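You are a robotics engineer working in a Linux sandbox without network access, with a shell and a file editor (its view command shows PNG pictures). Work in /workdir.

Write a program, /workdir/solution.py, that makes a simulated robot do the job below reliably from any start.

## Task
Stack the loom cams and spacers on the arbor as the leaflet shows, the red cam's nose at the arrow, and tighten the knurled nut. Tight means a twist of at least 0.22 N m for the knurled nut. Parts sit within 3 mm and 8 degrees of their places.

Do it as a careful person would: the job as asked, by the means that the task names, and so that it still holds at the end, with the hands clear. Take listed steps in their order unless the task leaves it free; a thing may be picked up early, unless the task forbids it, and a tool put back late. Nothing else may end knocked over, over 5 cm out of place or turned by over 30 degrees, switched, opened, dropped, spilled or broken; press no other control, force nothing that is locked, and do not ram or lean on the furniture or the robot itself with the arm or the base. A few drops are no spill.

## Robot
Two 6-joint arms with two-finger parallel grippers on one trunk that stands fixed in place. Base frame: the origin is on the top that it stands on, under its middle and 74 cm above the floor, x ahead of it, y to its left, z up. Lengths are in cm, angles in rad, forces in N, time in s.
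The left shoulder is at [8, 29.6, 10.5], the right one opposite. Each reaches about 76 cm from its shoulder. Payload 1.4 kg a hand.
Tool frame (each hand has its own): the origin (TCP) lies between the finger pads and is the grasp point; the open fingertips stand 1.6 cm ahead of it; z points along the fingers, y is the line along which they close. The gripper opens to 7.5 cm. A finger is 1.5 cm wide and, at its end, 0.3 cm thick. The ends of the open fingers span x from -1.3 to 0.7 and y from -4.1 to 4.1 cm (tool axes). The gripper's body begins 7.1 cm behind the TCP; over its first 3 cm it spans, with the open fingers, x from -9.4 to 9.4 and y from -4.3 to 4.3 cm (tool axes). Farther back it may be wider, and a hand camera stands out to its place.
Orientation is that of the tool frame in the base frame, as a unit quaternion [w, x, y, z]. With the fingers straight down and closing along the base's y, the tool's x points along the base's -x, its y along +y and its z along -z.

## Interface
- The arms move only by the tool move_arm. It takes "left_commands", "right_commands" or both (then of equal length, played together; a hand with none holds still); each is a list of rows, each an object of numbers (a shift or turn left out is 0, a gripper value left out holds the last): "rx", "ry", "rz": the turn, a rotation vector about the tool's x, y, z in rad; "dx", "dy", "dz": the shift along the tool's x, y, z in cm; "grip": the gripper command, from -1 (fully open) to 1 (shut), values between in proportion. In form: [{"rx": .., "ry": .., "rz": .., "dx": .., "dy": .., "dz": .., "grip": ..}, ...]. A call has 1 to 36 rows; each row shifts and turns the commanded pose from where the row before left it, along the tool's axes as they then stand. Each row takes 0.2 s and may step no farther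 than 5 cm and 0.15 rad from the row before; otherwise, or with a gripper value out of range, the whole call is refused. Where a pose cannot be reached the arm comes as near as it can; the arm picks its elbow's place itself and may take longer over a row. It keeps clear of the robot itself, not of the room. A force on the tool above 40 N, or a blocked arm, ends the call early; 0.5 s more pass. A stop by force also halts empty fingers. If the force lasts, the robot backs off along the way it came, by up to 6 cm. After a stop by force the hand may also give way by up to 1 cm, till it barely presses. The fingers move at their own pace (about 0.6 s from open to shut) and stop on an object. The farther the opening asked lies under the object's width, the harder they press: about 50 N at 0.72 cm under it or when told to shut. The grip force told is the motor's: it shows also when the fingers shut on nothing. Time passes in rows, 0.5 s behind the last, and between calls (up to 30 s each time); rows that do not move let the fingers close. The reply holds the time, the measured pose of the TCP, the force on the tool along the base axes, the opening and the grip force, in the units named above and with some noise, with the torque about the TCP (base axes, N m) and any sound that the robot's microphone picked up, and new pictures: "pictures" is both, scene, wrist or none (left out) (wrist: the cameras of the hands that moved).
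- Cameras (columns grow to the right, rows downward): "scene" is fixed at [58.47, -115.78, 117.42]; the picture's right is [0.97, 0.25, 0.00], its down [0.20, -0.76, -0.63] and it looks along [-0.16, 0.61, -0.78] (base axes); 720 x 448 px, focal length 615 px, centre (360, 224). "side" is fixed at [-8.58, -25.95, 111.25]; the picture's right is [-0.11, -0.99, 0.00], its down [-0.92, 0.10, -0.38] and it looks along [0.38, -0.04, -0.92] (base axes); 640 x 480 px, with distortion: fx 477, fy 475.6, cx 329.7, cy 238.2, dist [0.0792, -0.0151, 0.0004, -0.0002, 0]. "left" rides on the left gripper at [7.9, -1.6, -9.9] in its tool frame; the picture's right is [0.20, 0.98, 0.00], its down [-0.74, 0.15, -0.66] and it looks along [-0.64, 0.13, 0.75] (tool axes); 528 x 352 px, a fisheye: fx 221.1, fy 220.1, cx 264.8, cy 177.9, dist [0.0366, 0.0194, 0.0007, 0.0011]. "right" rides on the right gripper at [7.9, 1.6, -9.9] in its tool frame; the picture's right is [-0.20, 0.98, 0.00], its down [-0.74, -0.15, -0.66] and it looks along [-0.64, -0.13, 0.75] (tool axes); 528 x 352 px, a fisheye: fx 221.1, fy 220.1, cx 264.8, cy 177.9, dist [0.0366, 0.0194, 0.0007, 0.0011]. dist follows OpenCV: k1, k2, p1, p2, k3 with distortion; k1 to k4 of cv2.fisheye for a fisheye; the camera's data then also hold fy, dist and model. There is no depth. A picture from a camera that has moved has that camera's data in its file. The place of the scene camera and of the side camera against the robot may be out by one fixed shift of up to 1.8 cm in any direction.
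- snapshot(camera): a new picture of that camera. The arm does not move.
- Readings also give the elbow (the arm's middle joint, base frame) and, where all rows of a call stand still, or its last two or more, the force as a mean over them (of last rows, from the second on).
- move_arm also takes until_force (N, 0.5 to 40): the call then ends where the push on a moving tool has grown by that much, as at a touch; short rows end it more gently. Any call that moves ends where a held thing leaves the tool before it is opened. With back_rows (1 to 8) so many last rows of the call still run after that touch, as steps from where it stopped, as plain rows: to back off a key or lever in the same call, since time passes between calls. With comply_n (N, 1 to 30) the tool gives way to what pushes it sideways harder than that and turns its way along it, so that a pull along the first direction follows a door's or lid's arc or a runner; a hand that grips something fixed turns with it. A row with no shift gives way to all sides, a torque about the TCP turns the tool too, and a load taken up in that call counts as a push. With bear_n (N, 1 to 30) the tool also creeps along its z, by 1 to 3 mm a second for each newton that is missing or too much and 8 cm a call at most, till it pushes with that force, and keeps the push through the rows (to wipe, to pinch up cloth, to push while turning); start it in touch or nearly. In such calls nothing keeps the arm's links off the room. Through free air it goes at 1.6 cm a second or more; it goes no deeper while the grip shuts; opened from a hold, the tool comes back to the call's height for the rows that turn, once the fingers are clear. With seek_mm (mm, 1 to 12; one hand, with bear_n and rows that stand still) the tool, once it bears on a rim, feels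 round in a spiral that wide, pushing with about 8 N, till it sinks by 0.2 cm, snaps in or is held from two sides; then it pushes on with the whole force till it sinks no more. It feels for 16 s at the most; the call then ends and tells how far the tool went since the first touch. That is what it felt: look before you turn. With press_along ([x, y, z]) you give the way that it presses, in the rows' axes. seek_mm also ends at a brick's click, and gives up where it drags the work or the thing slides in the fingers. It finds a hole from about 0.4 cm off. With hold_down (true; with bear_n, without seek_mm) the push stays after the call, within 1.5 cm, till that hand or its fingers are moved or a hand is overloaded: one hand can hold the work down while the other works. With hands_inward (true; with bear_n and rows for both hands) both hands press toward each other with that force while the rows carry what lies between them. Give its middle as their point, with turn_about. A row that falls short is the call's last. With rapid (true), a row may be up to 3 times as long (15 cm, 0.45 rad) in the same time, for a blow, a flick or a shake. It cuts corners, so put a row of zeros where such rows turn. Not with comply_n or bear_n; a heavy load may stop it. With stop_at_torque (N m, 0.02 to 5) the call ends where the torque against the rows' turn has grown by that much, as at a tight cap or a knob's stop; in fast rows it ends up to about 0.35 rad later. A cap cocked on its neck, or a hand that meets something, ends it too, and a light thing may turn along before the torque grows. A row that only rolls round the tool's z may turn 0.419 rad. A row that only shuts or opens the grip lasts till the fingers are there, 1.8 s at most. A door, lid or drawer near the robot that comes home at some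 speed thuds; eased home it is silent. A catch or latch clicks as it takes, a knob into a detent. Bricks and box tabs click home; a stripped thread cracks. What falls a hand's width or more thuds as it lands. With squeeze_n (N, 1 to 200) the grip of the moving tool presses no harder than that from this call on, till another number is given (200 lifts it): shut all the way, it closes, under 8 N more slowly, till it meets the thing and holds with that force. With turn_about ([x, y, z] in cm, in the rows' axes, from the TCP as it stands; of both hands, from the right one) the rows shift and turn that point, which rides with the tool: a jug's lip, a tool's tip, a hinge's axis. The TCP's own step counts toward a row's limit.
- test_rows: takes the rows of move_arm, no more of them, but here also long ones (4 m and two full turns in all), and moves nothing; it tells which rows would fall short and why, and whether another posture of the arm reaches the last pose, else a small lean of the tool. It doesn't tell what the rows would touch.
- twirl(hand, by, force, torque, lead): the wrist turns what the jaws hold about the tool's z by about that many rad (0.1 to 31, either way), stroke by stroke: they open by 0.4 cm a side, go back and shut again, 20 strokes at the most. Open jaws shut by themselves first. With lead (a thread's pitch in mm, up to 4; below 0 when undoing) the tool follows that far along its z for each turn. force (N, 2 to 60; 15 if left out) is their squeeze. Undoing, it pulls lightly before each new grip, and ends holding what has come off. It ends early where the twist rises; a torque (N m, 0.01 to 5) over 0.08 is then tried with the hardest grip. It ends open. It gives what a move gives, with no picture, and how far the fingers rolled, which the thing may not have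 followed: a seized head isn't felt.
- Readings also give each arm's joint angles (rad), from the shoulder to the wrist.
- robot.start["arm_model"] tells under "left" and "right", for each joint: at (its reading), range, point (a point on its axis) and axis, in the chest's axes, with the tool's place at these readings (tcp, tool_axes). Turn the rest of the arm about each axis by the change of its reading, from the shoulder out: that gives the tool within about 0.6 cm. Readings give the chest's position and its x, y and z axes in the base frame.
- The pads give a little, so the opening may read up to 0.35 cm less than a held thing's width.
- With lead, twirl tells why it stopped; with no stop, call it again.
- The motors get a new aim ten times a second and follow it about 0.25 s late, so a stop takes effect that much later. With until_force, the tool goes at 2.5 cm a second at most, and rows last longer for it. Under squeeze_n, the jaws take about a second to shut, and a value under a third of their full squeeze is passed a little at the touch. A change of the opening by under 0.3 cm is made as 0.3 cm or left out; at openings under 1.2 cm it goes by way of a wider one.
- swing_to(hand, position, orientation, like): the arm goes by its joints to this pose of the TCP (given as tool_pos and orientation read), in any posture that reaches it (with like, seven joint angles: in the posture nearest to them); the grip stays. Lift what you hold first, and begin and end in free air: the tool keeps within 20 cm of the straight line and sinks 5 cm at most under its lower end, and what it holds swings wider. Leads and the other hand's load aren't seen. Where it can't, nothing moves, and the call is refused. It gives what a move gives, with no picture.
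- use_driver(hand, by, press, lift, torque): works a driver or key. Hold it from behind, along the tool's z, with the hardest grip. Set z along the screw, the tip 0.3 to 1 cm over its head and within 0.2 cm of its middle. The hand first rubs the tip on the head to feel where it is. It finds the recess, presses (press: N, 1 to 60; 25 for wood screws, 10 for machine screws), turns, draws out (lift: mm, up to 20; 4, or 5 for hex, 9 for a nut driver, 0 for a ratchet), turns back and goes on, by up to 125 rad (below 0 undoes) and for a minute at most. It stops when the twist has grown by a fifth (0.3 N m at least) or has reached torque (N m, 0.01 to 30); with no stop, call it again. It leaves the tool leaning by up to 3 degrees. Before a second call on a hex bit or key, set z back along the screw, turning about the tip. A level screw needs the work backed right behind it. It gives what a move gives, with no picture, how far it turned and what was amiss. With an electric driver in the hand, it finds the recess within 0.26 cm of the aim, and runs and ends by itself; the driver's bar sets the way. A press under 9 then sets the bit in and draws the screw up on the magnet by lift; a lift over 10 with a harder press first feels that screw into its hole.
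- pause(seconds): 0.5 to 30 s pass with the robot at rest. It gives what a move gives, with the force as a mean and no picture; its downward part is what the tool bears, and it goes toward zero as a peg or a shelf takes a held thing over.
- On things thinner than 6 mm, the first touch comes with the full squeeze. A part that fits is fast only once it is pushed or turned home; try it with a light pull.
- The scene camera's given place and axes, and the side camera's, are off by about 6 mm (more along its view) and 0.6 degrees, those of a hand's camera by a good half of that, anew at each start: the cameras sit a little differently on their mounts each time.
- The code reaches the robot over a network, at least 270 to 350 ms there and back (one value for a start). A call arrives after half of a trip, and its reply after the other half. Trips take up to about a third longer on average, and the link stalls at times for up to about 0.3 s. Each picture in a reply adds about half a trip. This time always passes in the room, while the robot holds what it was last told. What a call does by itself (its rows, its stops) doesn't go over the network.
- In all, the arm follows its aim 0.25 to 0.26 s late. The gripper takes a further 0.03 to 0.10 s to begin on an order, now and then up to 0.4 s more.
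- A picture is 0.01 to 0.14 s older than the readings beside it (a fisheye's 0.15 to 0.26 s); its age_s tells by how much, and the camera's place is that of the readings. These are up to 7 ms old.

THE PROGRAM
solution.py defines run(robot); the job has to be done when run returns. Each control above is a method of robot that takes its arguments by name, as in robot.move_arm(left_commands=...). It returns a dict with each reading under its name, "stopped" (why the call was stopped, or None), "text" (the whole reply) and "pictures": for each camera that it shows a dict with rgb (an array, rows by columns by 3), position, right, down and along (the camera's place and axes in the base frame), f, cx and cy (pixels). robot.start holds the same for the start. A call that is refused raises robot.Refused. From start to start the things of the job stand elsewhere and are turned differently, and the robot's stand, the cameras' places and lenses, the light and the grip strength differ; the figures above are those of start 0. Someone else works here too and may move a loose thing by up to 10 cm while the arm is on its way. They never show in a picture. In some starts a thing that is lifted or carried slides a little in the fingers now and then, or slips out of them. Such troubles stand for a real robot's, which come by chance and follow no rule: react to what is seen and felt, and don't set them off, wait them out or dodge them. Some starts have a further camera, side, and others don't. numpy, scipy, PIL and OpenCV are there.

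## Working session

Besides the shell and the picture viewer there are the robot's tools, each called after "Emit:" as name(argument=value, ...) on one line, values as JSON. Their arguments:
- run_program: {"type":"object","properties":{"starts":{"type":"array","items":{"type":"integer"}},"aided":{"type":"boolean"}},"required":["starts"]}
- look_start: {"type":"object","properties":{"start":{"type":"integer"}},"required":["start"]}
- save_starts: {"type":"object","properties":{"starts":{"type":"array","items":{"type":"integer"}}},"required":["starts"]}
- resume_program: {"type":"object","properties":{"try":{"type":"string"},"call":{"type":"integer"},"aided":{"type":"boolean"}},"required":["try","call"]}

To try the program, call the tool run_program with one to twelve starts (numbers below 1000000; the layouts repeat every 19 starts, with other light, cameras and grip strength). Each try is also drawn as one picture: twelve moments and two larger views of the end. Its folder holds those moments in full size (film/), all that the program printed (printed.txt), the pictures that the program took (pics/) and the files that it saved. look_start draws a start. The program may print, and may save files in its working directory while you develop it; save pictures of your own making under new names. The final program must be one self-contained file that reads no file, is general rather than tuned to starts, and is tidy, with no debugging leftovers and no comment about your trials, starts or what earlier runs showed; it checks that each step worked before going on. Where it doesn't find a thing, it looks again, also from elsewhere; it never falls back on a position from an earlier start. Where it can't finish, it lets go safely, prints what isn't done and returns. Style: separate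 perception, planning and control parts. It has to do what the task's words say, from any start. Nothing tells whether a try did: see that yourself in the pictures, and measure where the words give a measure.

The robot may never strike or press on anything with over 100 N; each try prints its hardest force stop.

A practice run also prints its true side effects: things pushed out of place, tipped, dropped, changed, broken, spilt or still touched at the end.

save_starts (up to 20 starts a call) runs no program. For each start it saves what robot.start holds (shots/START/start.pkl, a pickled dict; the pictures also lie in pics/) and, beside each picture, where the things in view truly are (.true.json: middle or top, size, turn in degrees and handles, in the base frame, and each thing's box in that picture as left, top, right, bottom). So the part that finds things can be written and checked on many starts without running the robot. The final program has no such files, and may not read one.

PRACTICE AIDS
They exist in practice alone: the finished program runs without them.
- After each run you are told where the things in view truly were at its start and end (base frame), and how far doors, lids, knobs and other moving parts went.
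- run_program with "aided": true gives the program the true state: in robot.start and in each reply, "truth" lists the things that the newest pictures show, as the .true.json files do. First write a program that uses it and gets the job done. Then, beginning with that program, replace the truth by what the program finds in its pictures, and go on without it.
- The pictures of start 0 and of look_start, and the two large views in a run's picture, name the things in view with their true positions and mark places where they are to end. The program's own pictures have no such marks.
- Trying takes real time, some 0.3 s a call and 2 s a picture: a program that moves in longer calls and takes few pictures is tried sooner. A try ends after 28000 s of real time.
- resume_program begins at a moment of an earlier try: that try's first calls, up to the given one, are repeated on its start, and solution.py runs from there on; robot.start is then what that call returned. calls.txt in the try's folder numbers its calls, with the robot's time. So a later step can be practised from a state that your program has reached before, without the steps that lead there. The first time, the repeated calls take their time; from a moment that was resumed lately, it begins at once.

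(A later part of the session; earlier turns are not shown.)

View /workdir/v/a.png

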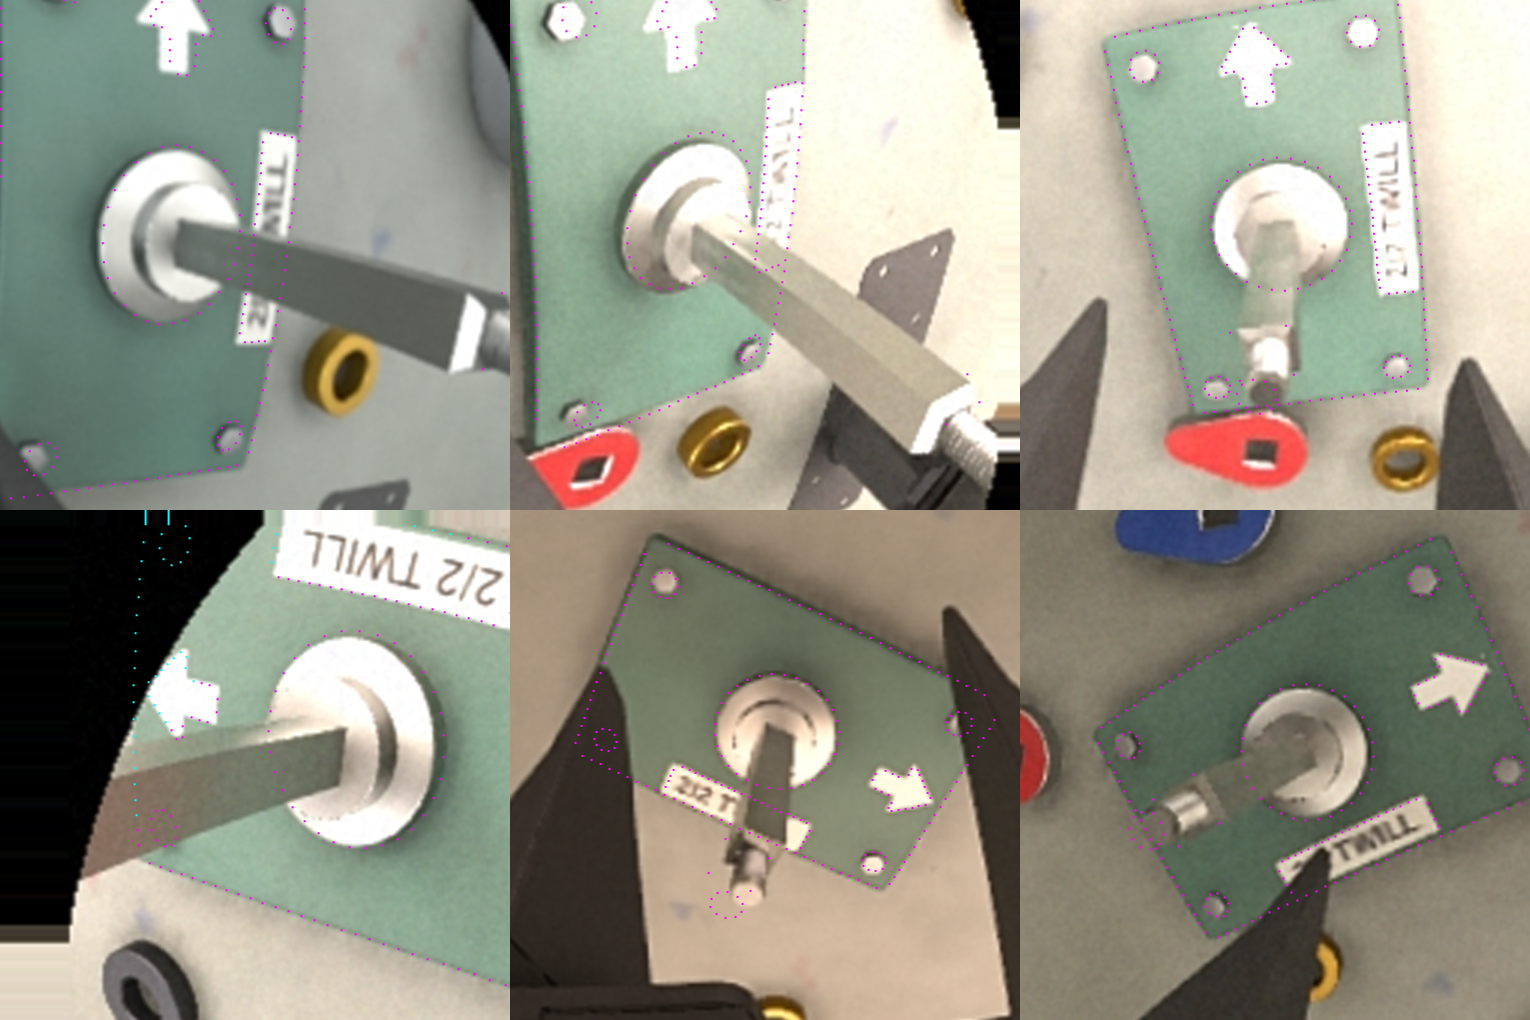

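```bash
cd /workdir && wc -l dev/src/*.py && cat dev/src/a_head.py dev/src/b_see.py
```

```text
  186 dev/src/a_head.py
  341 dev/src/b_see.py
  189 dev/src/c_kin.py
   86 dev/src/d_plan.py
  101 dev/src/e_ctl.py
   29 dev/src/f_job.py
  932 total
"""Stack the loom cams and spacers on the arbor as the leaflet shows and tighten the knurled nut.

The file has three parts.  PERCEPTION finds the base plate, the leaflet and the loose parts by fitting their
outlines to the pictures.  PLANNING holds the arm kinematics, the obstacles and the choice of grasps and paths.
CONTROL drives the soft arms by feedback and works through the leaflet's steps, checking each of them.

Lengths are in cm and angles in rad.  A pose is a 4 x 4 matrix.  A part's frame lies in its underside, on its
bore's axis, with x towards a cam's nose.  The plate's frame lies on the table, under the arbor, with x along
the arrow.
"""
import itertools
from dataclasses import astuple, dataclass, field

import cv2
import numpy as np
from scipy.ndimage import gaussian_filter1d, maximum_filter
from scipy.sparse.csgraph import dijkstra
from scipy.spatial import ConvexHull
from scipy.spatial.transform import Rotation

DEG = np.pi / 180
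HANDS = ("left", "right")


@dataclass(frozen=True)
class Kind:
    """A sort of part: radius of its round body, height, radius (or half width) of its bore."""
    name: str
    radius: float
    height: float
    bore: float
    is_cam: bool = False


RED, YELLOW, GREEN, BLUE = (Kind(f"{colour} cam", 2.3, 1.2, 0.82, True) for colour in ("red", "yellow", "green", "blue"))
SPACER = Kind("spacer", 1.7, 1.2, 1.05)
COLLAR = Kind("thrust collar", 2.1, 1.0, 1.05)
NUT = Kind("knurled nut", 1.75, 1.8, 0.5)
KINDS = (RED, YELLOW, GREEN, BLUE, SPACER, COLLAR, NUT)
NOSE_CENTRE, NOSE_RADIUS = 3.53, 1.15

# The leaflet's steps from the bottom up, with each cam's nose counted anticlockwise from the arrow.
STEPS = ((RED, 0), (SPACER, 0), (YELLOW, 90 * DEG), (SPACER, 0), (GREEN, 180 * DEG), (SPACER, 0),
         (BLUE, 270 * DEG), (COLLAR, 0), (NUT, 0))

PLATE_HALF, PLATE_TOP = (8.33, 5.36), 1.43
HUB_TOP, SHANK_TOP, STUD_TOP = 3.0, 12.2, 14.0
LEAFLET_HALF, LEAFLET_HEIGHT, LEAFLET_LEAN = (21, 9.65), 26.5, 30 * DEG
FINGERTIP, FULL_OPENING = 1.6, 7.5


class Trouble(Exception):
    """A step did not work out; the message says what was seen or felt."""


# ======================================================================================================================
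# Geometry
# ======================================================================================================================

def turn(axis, angle):
    """Rotation matrices about a coordinate axis (0, 1 or 2), for one angle or an array of them."""
    angle = np.asarray(angle, float)
    i, j = (axis + 1) % 3, (axis + 2) % 3
    matrix = np.zeros(angle.shape + (3, 3))
    matrix[..., axis, axis] = 1
    matrix[..., i, i] = matrix[..., j, j] = np.cos(angle)
    matrix[..., j, i] = np.sin(angle)
    matrix[..., i, j] = -np.sin(angle)
    return matrix


def make_pose(rotation, position):
    rotation = np.asarray(rotation, float)
    pose = np.zeros(rotation.shape[:-2] + (4, 4))
    pose[..., :3, :3], pose[..., :3, 3], pose[..., 3, 3] = rotation, position, 1
    return pose


def flat_pose(x, y, yaw=0.0, z=0.0):
    return make_pose(turn(2, yaw), (x, y, z))


def inverse(pose):
    return np.linalg.inv(pose)


def read_pose(readings, hand):
    w, x, y, z = readings[f"{hand}_orientation"]
    return make_pose(Rotation.from_quat([x, y, z, w]).as_matrix(), readings[f"{hand}_tool_pos"])


def transform(pose, points):
    return np.asarray(points, float) @ np.swapaxes(pose[..., :3, :3], -1, -2) + (
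        pose[..., None, :3, 3] if pose.ndim > 2 else pose[:3, 3])


def shifted(pose, offset):
    moved = pose.copy()
    moved[..., :3, 3] += offset
    return moved


def raised(pose, height):
    return shifted(pose, (0, 0, height))


def displaced(pose, twist):
    """The pose shifted by twist[:3] and turned about its own origin by twist[3:], both along the outer axes."""
    twist = np.asarray(twist, float)
    return make_pose(Rotation.from_rotvec(twist[..., 3:]).as_matrix() @ pose[..., :3, :3],
                     pose[..., :3, 3] + twist[..., :3])


def twist_between(start, end):
    """The twist for which displaced(start, twist) is end."""
    rotation = Rotation.from_matrix(end[..., :3, :3] @ np.swapaxes(start[..., :3, :3], -1, -2))
    return np.concatenate([end[..., :3, 3] - start[..., :3, 3], rotation.as_rotvec()], -1)


def yaw_of(pose):
    return np.arctan2(pose[..., 1, 0], pose[..., 0, 0])


def tilt_of(pose):
    return np.arccos(np.clip(pose[..., 2, 2], -1, 1))


def wrap(angle):
    return (angle + np.pi) % (2 * np.pi) - np.pi


def length(vectors):
    return np.linalg.norm(vectors, axis=-1)


def gap(a, b):
    """Distance between two poses as seen from above."""
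    return length(a[..., :2, 3] - b[..., :2, 3])


def bearing(angle):
    angle = np.asarray(angle, float)
    return np.stack([np.cos(angle), np.sin(angle), 0 * angle], -1)


def arc(radius, z=0.0, centre=(0, 0), start=0.0, end=2 * np.pi, pieces=32):
    return radius * bearing(np.linspace(start, end, pieces + 1)) + (*centre, z)


def rectangle(left, right, front, back, z=0.0):
    return np.array([(right, front, z), (right, back, z), (left, back, z), (left, front, z), (right, front, z)])


def prism(foot, height):
    return np.vstack([foot, foot + (0, 0, height)])


def rod(start, end, radius):
    """Corner points round a rod with rounded ends."""
    start, axis = np.asarray(start, float), np.subtract(end, start)
    ring = arc(1.04 * radius, pieces=10)
    corners = np.vstack([prism(ring, length(axis)), prism(0.5 * ring - (0, 0, radius), length(axis) + 2 * radius)])
    return start + Rotation.align_vectors([axis], [(0, 0, 1)])[0].apply(corners)


class Solid:
    """The convex hull of some points, as an obstacle or as a thing that hides others."""

    def __init__(self, corners):
        planes = np.unique(ConvexHull(corners).equations.round(6), axis=0)
        self.normals, self.offsets = planes[:, :3].T, planes[:, 3]
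        self.low, self.high = np.min(corners, 0), np.max(corners, 0)

    def distance(self, points):
        """Never more than the true distance; negative inside."""
        return (points @ self.normals + self.offsets).max(-1)

    def hides(self, eye, points, margin):
        """Whether the solid, grown by the margin, lies between the eye and each point."""
        rays, middle = points - eye, (self.low + self.high) / 2 - eye
        slack = middle @ middle - (length(self.high - self.low) / 2 + margin) ** 2
        hidden = (rays @ middle) ** 2 > slack * np.einsum("...i,...i", rays, rays)
        height, rate = eye @ self.normals + self.offsets - margin, rays[hidden] @ self.normals + 1e-9
        shares = -height / rate
        hidden[hidden] = shares.max(-1, where=rate < 0, initial=0) < shares.min(-1, where=rate > 0, initial=1)
        return hidden


# ======================================================================================================================
# PERCEPTION
# ======================================================================================================================

class View:
    """One picture, scaled so that the table is white, with its camera and the solids that hide parts of it."""
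    GAMMA = 1.6

    def __init__(self, picture, pose, occluders, focus):
        self.lens, self.pose, self.eye, self.on_hand = picture, pose, pose[:3, 3], picture.get("model") == "fisheye"
        self.occluders = [solid for solid in occluders if solid.distance(self.eye) > 0.5]
        self.image = picture["rgb"].astype(np.float32)
        around = np.stack(np.meshgrid(*[np.arange(-24, 25, 3.0)] * 2, [0.0]), -1).reshape(-1, 3) + (*focus[:2], 0)
        table = around[self.sees(around)]
        white = np.median(self.colours(table) if len(table) > 20 else self.image.reshape(-1, 3), 0)
        self.image = (self.image / np.maximum(white, 1).astype(np.float32)) ** self.GAMMA

    @staticmethod
    def told_pose(picture):
        axes = np.array([picture["right"], picture["down"], picture["along"]]).T
        return make_pose(Rotation.from_matrix(axes).as_matrix(), picture["position"])

    def project(self, points):
        x, y, z = np.moveaxis((points - self.eye) @ self.pose[:3, :3], -1, 0)
        k = self.lens.get("dist")
        if self.on_hand:
            out = np.hypot(x, y) + 1e-9
            angle = np.arctan2(out, z)
            scale = angle * np.polyval([*k[::-1], 1], angle ** 2) / out
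            x, y = x * scale, y * scale
        else:
            x, y = x / np.maximum(z, 1e-3), y / np.maximum(z, 1e-3)
            if k is not None:
                r2 = np.minimum(x * x + y * y, 2)
                scale = np.polyval([k[4], k[1], k[0], 1], r2)
                x, y = (x * scale + 2 * k[2] * x * y + k[3] * (r2 + 2 * x * x),
                        y * scale + 2 * k[3] * x * y + k[2] * (r2 + 2 * y * y))
        return np.stack([self.lens["f"] * x + self.lens["cx"], self.lens.get("fy", self.lens["f"]) * y + self.lens["cy"]], -1)

    def frames(self, points):
        """Whether points lie inside the picture."""
        pixels, size = self.project(points), np.array(self.image.shape[1::-1])
        inside = ((pixels > 3) & (pixels < size - 4)).all(-1)
        if self.on_hand:
            inside &= length(pixels - size / 2) < size[0] / 2 - 10
        return inside

    def sees(self, points, margin=0.2):
        seen = self.frames(points)
        for solid in self.occluders:
            seen[seen] = ~solid.hides(self.eye, points[seen], margin)
        return seen

    def sample(self, pixels, image=None):
        image = self.image if image is None else image
        grid = np.clip(pixels, -9, 9999).astype(np.float32).reshape(len(pixels), -1, 2)
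        values = cv2.remap(image, grid, None, cv2.INTER_LINEAR, borderMode=cv2.BORDER_REPLICATE)
        return values.reshape(pixels.shape[:-1] + image.shape[2:])

    def colours(self, points):
        return self.sample(self.project(points))

    def pixels_per_cm(self, point):
        return self.lens["f"] / length(point - self.eye)


@dataclass
class Outline:
    """Points on a thing's edges.  Going along an edge, the side that has more of the contrast lies to the left."""
    points: np.ndarray
    tangents: np.ndarray
    contrasts: np.ndarray  # weights of red, green and blue; zeros where any change of colour counts
    walls: np.ndarray  # depth of the wall under a point: where it faces the camera, its foot is the edge

    @classmethod
    def along(cls, corners, contrast=(0, 0, 0), wall=0.0, spacing=0.35):
        points, tangents = [], []
        for start, step in zip(np.asarray(corners, float), np.diff(corners, axis=0)):
            count = max(1, int(length(step) / spacing))
            points += [start + step * (i + 1) / (count + 1) for i in range(count)]
            tangents += [step / length(step)] * count
        return cls(np.array(points), np.array(tangents), np.tile(contrast, (len(points), 1)), np.full(len(points), wall))

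    def __add__(self, other):
        return Outline(*map(np.concatenate, zip(astuple(self), astuple(other))))

    def seen_from(self, eye):
        facing = (np.cross(self.tangents, (0, 0, 1)) * (eye - self.points)).sum(1) > 0
        return self.points - np.outer(facing * self.walls, (0, 0, 1))


@dataclass
class Fit:
    """A fitted pose, the share of the outline that is in sight, and the share of that which lies on edges."""
    pose: np.ndarray
    in_sight: float
    support: float
    covariance: np.ndarray


def find_edges(view, points, tangents, contrasts, reach):
    """For each outline point, the best edge across it within so many pixels: its pixel, normal and strength."""
    pixels = view.project(points)
    along = view.project(points + 0.01 * tangents) - pixels
    along /= length(along)[:, None] + 1e-12
    across = along[:, ::-1] * (-1, 1)
    steps = np.arange(-reach - 3, reach + 3.1, 0.5)
    line = pixels[:, None] + steps[:, None] * across[:, None]
    profile = np.mean([view.sample(line + side * along[:, None]) for side in (-1, 0, 1)], 0)
    slope = -2 * gaussian_filter1d(profile, 1.6, axis=1, order=1)
    strength = np.where(contrasts.any(1)[:, None], (slope * contrasts[:, None]).sum(2), length(slope) / 1.7)
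    before, here, after = strength[:, :-2], strength[:, 1:-1], strength[:, 2:]
    steps = steps[1:-1]
    peaks = np.where((here >= before) & (here >= after) & (abs(steps) <= reach + 0.5), here, 0)
    best = np.arange(len(points)), (peaks * np.exp(-0.5 * (steps / reach) ** 2)).argmax(1)
    bend = np.minimum(before[best] - 2 * here[best] + after[best], -1e-6)
    offset = steps[best[1]] + 0.25 * np.clip((before[best] - after[best]) / bend, -2, 2)
    return pixels + offset[:, None] * across, across, peaks[best]


def fit_outline(view, outline, guess, spread, reach=8.0):
    """Moves an outline onto the picture's edges.  spread is the guess's standard error, as a twist in its own axes."""
    nudges = np.vstack([np.zeros(6), 1e-4 * np.eye(6)])
    prior = np.diag(np.asarray(spread, float) ** -2)
    twist, information, in_sight, support = np.zeros(6), prior, 0.0, 0.0
    for width in (reach, reach * 0.7, reach * 0.45, 2.5, 2.0):
        width = max(width, 2.0)
        pose = guess @ displaced(np.eye(4), twist)
        local = outline.seen_from(transform(inverse(pose), view.eye))
        points = transform(pose, local)
        seen = view.sees(points)
        edges, across, strength = find_edges(view, points, outline.tangents @ pose[:3, :3].T, outline.contrasts, width)
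        used = seen & (strength > 0.02)
        if used.sum() < 6:
            return Fit(pose, seen.mean(), 0.0, np.linalg.inv(prior))
        for _ in range(3):
            pixels = view.project(transform(guess @ displaced(np.eye(4), twist + nudges), local[used]))
            misses = ((pixels - edges[used]) * across[used]).sum(-1)
            slopes = (misses[1:] - misses[0]) / 1e-4
            weights = np.minimum(strength[used] / 0.06, 1) / ((width / 3) ** 2 + 2 * misses[0] ** 2)
            information = (slopes * weights) @ slopes.T + prior
            twist -= np.linalg.solve(information, (slopes * weights) @ misses[0] + prior @ twist)
        in_sight, support = seen.mean(), (abs(misses[0]) < 1.0).sum() / seen.sum()
    return Fit(guess @ displaced(np.eye(4), twist), in_sight, support, np.linalg.inv(information))


DARK, PALE, TEAL = (-0.33, -0.33, -0.33), (0.6, 0.1, 0.3), (-1.6, 1.3, 0.3)
TINTS = {RED: (1, -0.5, -0.5), YELLOW: (0.5, 0.5, -1), GREEN: (-0.5, 1, -0.5), BLUE: (-0.5, -0.5, 1),
         SPACER: (0.8, 0.2, -1), COLLAR: DARK, NUT: (0, 0, 0)}


def rim(kind, z=0.0, inset=0.0):
    """A part's outer edge, anticlockwise."""
    if not kind.is_cam:
        return arc(kind.radius - inset, z)
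    flank = np.arccos((kind.radius - NOSE_RADIUS) / NOSE_CENTRE)
    back = arc(kind.radius - inset, z, start=flank, end=2 * np.pi - flank, pieces=28)
    return np.vstack([back, arc(NOSE_RADIUS - inset, z, (NOSE_CENTRE, 0), -flank, flank, 10), back[:1]])


def part_outline(kind):
    top, bore, tint = kind.height, kind.bore, TINTS[kind]
    if kind.is_cam:
        return (Outline.along(rim(kind, top, 0.05), tint)
                + Outline.along(rectangle(-bore, bore, -bore, bore, top)[::-1], tint))
    if kind is NUT:
        return Outline.along(rim(kind, top, 0.05)) + Outline.along(arc(bore, top, pieces=20), DARK)
    return Outline.along(rim(kind, top, 0.02), tint, top) + Outline.along(arc(bore, top, pieces=20))


def plate_outline():
    (x, y), z = PLATE_HALF, PLATE_TOP
    arrow = [(4.87, -0.5), (6.18, -0.5), (6.18, -1.41), (7.92, 0), (6.18, 1.41), (6.18, 0.5), (4.87, 0.5), (4.87, -0.5)]
    outline = (Outline.along(rectangle(-x, x, -y, y, z), TEAL, z, spacing=0.5)
               + Outline.along(rectangle(-3.52, 3.52, -5.3, -3.58, z)[:4], PALE)
               + Outline.along([(*corner, z) for corner in arrow], PALE)
               + Outline.along(arc(2.76, 1.6)[::-1], TEAL))
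    for bolt in itertools.product((-7, 7), (-4, 4)):
        outline += Outline.along(arc(0.6, 1.5, bolt, pieces=10)[::-1], TEAL)
    return outline


def finger_outline():
    """The edges of the open fingers as a hand's camera sees them, in the tool's frame."""
    edge = np.array([(-4.16, 3.75, -4.0), (-0.52, 3.75, 1.23), (0.7, 3.9, 1.6), (0.8, 4.15, -0.2), (0.95, 4.33, -1.94),
                     (1.27, 5.38, -5.3)])
    return Outline.along(edge[::-1], DARK) + Outline.along(edge * (1, -1, 1), DARK)


OUTLINES = {kind: part_outline(kind) for kind in KINDS}
PLATE_OUTLINE, FINGER_OUTLINE = plate_outline(), finger_outline()


class TopView:
    """A square of a level plane, cut from a picture and seen from straight above."""

    def __init__(self, view, centre, half_size, z, cell):
        self.cell, steps = cell, np.arange(-half_size, half_size, cell)
        self.points = np.stack(np.meshgrid(centre[0] + steps, centre[1] + steps, [z]), -1)[:, :, 0]
        image = np.where(view.frames(self.points)[..., None], view.colours(self.points), np.float32(1))
        self.hue, saturation, value = cv2.split(cv2.cvtColor(image, cv2.COLOR_RGB2HSV))
        self.saturation, self.brightness = saturation * value / (value + 0.06), image.mean(2)

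    def tinted(self, hue, tolerance, saturation):
        """How far each cell has this hue, from 0 to 1."""
        off = abs((self.hue - hue + 180) % 360 - 180)
        return np.clip((tolerance - off) / 6, 0, 1) * np.clip(1.6 * self.saturation / saturation - 0.6, 0, 1)

    def mean_over(self, values, figure, without=None):
        """The mean of the values over a convex figure set down at each cell, leaving out a figure within it."""
        half = int(abs(figure[:, :2]).max() / self.cell) + 2
        kernel = np.zeros((2 * half + 1,) * 2, np.uint8)
        for corners, ink in ((figure, 255), (without, 0)):
            if corners is not None:
                cv2.fillConvexPoly(kernel, np.int32(np.round(16 * (corners[:, :2] / self.cell + half))), ink, shift=4)
        return cv2.filter2D(values, -1, np.float32(kernel) / kernel.sum())

    def ring(self, values, inner, outer):
        return self.mean_over(values, arc(outer), arc(inner) if inner else None)

    def peaks(self, scores, least, apart):
        """The cells of the local maxima, highest first."""
        tops = np.argwhere((scores >= maximum_filter(scores, int(2 * apart / self.cell) + 1)) & (scores > least))
        return sorted(map(tuple, tops), key=lambda cell: -scores[cell])


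def find_plate(view):
    """The best fit of the base plate's outline at the places that are coloured and shaped like it, or None."""
    top = TopView(view, (20, 0), 60, PLATE_TOP, 0.5)
    teal = top.tinted(158, 28, 0.3)
    face = rectangle(-PLATE_HALF[0], PLATE_HALF[0], -PLATE_HALF[1], PLATE_HALF[1])
    yaws = np.arange(0, np.pi, 6 * DEG)
    scores = np.array([top.mean_over(teal, face @ spin.T) - top.mean_over(teal, 1.4 * face @ spin.T, face @ spin.T)
                       for spin in turn(2, yaws)])
    spread = (1.5, 1.5, 0.6, 0.05, 0.05, 0.15) if view.on_hand else (1.5, 1.5, 1e-3, 1e-4, 1e-4, 0.15)
    fits = []
    for cell in top.peaks(scores.max(0), 0.15, 4)[:3]:
        point, yaw = top.points[cell], yaws[scores[:, cell[0], cell[1]].argmax()]
        fits += [fit_outline(view, PLATE_OUTLINE, flat_pose(*point[:2], yaw + half_turn), spread,
                             1.2 * view.pixels_per_cm(point)) for half_turn in (0, np.pi)]
    return max(fits, key=lambda fit: fit.support * fit.in_sight ** 0.5, default=None)


# How dark the leaflet's print is, in squares of 2 cm.
LEAFLET_PRINT = np.array([list(row) for row in """
    011111111100000000000 101112000110001200000 001001000110001200011 056420032010320003200 276760344224542034420
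    002430123134444202310 200034000230003400032 001100041000110003100 104300243101430015310 344310234114430023410
    322144100221210122210 101011000100630265561 006500032006763387772 014400033016675387782 244311343111232232231
    """.split()], float)


def find_leaflet(view, guess, search):
    """The leaflet's pose within so many cm and rad of the guess, and how well its print matches there."""
    across, up = (grid.ravel() for grid in np.meshgrid(np.arange(-20, 21, 2.0), np.arange(29.4, 0, -2.0)))
    sheet = np.stack([across, up * np.sin(LEAFLET_LEAN) - LEAFLET_HALF[1], up * np.cos(LEAFLET_LEAN)], -1)
    darkness = -cv2.GaussianBlur(view.image.mean(2) ** (1 / view.GAMMA), (0, 0), 0.6 * view.pixels_per_cm(guess[:3, 3]))
    steps = np.array([2, 2, 4 * DEG])
    for _ in range(3):
        x, y, yaw = np.meshgrid(*[np.arange(-most, most + step / 2, step) for most, step in zip(search, steps)])
        poses = guess @ make_pose(turn(2, yaw.ravel()), np.c_[x.ravel(), y.ravel(), 0 * x.ravel()])
        points = transform(poses, sheet)
        seen = view.sees(points)
        pair = [np.where(seen, values - (values * seen).sum(1, keepdims=True) / (seen.sum(1, keepdims=True) + 1e-9), 0)
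                for values in (view.sample(view.project(points), darkness), LEAFLET_PRINT.ravel())]
        scores = (pair[0] * pair[1]).sum(1) / (length(pair[0]) * length(pair[1]) + 1e-9) * seen.mean(1) ** 0.4
        guess, search, steps = poses[scores.argmax()], steps, steps / 2
    return guess, scores.max()


@dataclass(eq=False)
class Part:
    """A loose part as a camera saw it, with a measure from 0 to 1 of how sure that is."""
    kind: Kind
    pose: np.ndarray
    certainty: float = 1.0
    seen_closely: bool = False

    def discs(self):
        """The middles of its round body and of a cam's nose."""
        return transform(self.pose, [(0, 0, 0), (NOSE_CENTRE * self.kind.is_cam, 0, 0)])[:, :2]

    def overlaps(self, other):
        return length(self.discs()[:, None] - other.discs()).min() < 2.0


CLOSE_RANGE = 30
HUES = {RED: (-2, 22), YELLOW: (54, 24), GREEN: (137, 17), BLUE: (230, 22), SPACER: (38, 26)}


def likeness(top, kind):
    """How much the cells of a top view look like the middle of such a part."""
    if kind is NUT:
        face, bore = top.ring(top.brightness, 0.9, 1.4), top.ring(top.brightness, 0, 0.3)
        darkest = -maximum_filter(-cv2.blur(top.brightness, (3, 3)), footprint=ring_cells(0.9, 1.3, top.cell))
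        return (darkest - bore) / face * np.clip(2 - top.ring(top.saturation, 0.7, 1.5) / 0.16, 0, 1)
    if kind is COLLAR:
        face, table = top.ring(top.brightness, 1.1, 2.1), top.ring(top.brightness, 2.7, 3.4)
        return (1 - face / table) * np.clip(2 - top.ring(top.saturation, 1.1, 2.1) / 0.2, 0, 1)
    tinted = top.tinted(*HUES[kind], 0.5)
    return (top.ring(tinted, 1.15, kind.radius) - top.ring(tinted, kind.radius + 0.6, kind.radius + 1.2)
            - 0.3 * top.ring(tinted, 0, 0.6))


def ring_cells(inner, outer, cell):
    steps = np.arange(-int(outer / cell), int(outer / cell) + 1) * cell
    return (np.hypot(*np.meshgrid(steps, steps)) >= inner) & (np.hypot(*np.meshgrid(steps, steps)) <= outer)


def nose_direction(top, kind, cell):
    yaws = np.arange(0, 2 * np.pi, 10 * DEG)
    nose = cv2.blur(top.tinted(*HUES[kind], 0.5), (int(1.6 / top.cell) | 1,) * 2)
    columns, rows = np.int32(np.round(NOSE_CENTRE / top.cell * bearing(yaws)[:, :2] + cell[::-1])).clip(0, len(nose) - 1).T
    return yaws[nose[rows, columns].argmax()]


def find_parts(view, centre, half_size, resting_height):
    """The loose parts in a square of the table.  resting_height gives NaN for places where none can lie."""
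    top, found = TopView(view, centre, half_size, 1.2, 0.2), []
    spread = (0.6, 0.6, 0.25, 0.03, 0.03, 0.3) if view.on_hand else (0.6, 0.6, 1e-3, 1e-4, 1e-4, 0.3)
    for kind in KINDS:
        scores, tries = likeness(top, kind), 0
        for cell in top.peaks(scores, 0.15, 1.5):
            ray = top.points[cell] - view.eye
            z = resting_height(top.points[cell])
            middle = view.eye + ray * (z + kind.height - view.eye[2]) / ray[2]
            if np.isnan(z) or -ray[2] < 0.3 * length(ray) or not view.sees(middle[None])[0]:
                continue
            guess = flat_pose(*middle[:2], nose_direction(top, kind, cell) if kind.is_cam else 0, z)
            fit = fit_outline(view, OUTLINES[kind], guess, spread, 0.6 * view.pixels_per_cm(middle))
            found.append(Part(kind, fit.pose, min(scores[cell], 1) * fit.support * fit.in_sight ** 0.5,
                              view.on_hand and length(middle - view.eye) < CLOSE_RANGE))
            tries += 1
            if tries == 6:
                break
    kept = []
    for part in sorted(found, key=lambda part: -part.certainty * (1.5 if part.kind.is_cam else 1)):
        if part.certainty > 0.2 and not any(part.overlaps(other) for other in kept):
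            kept.append(part)
    return kept
```

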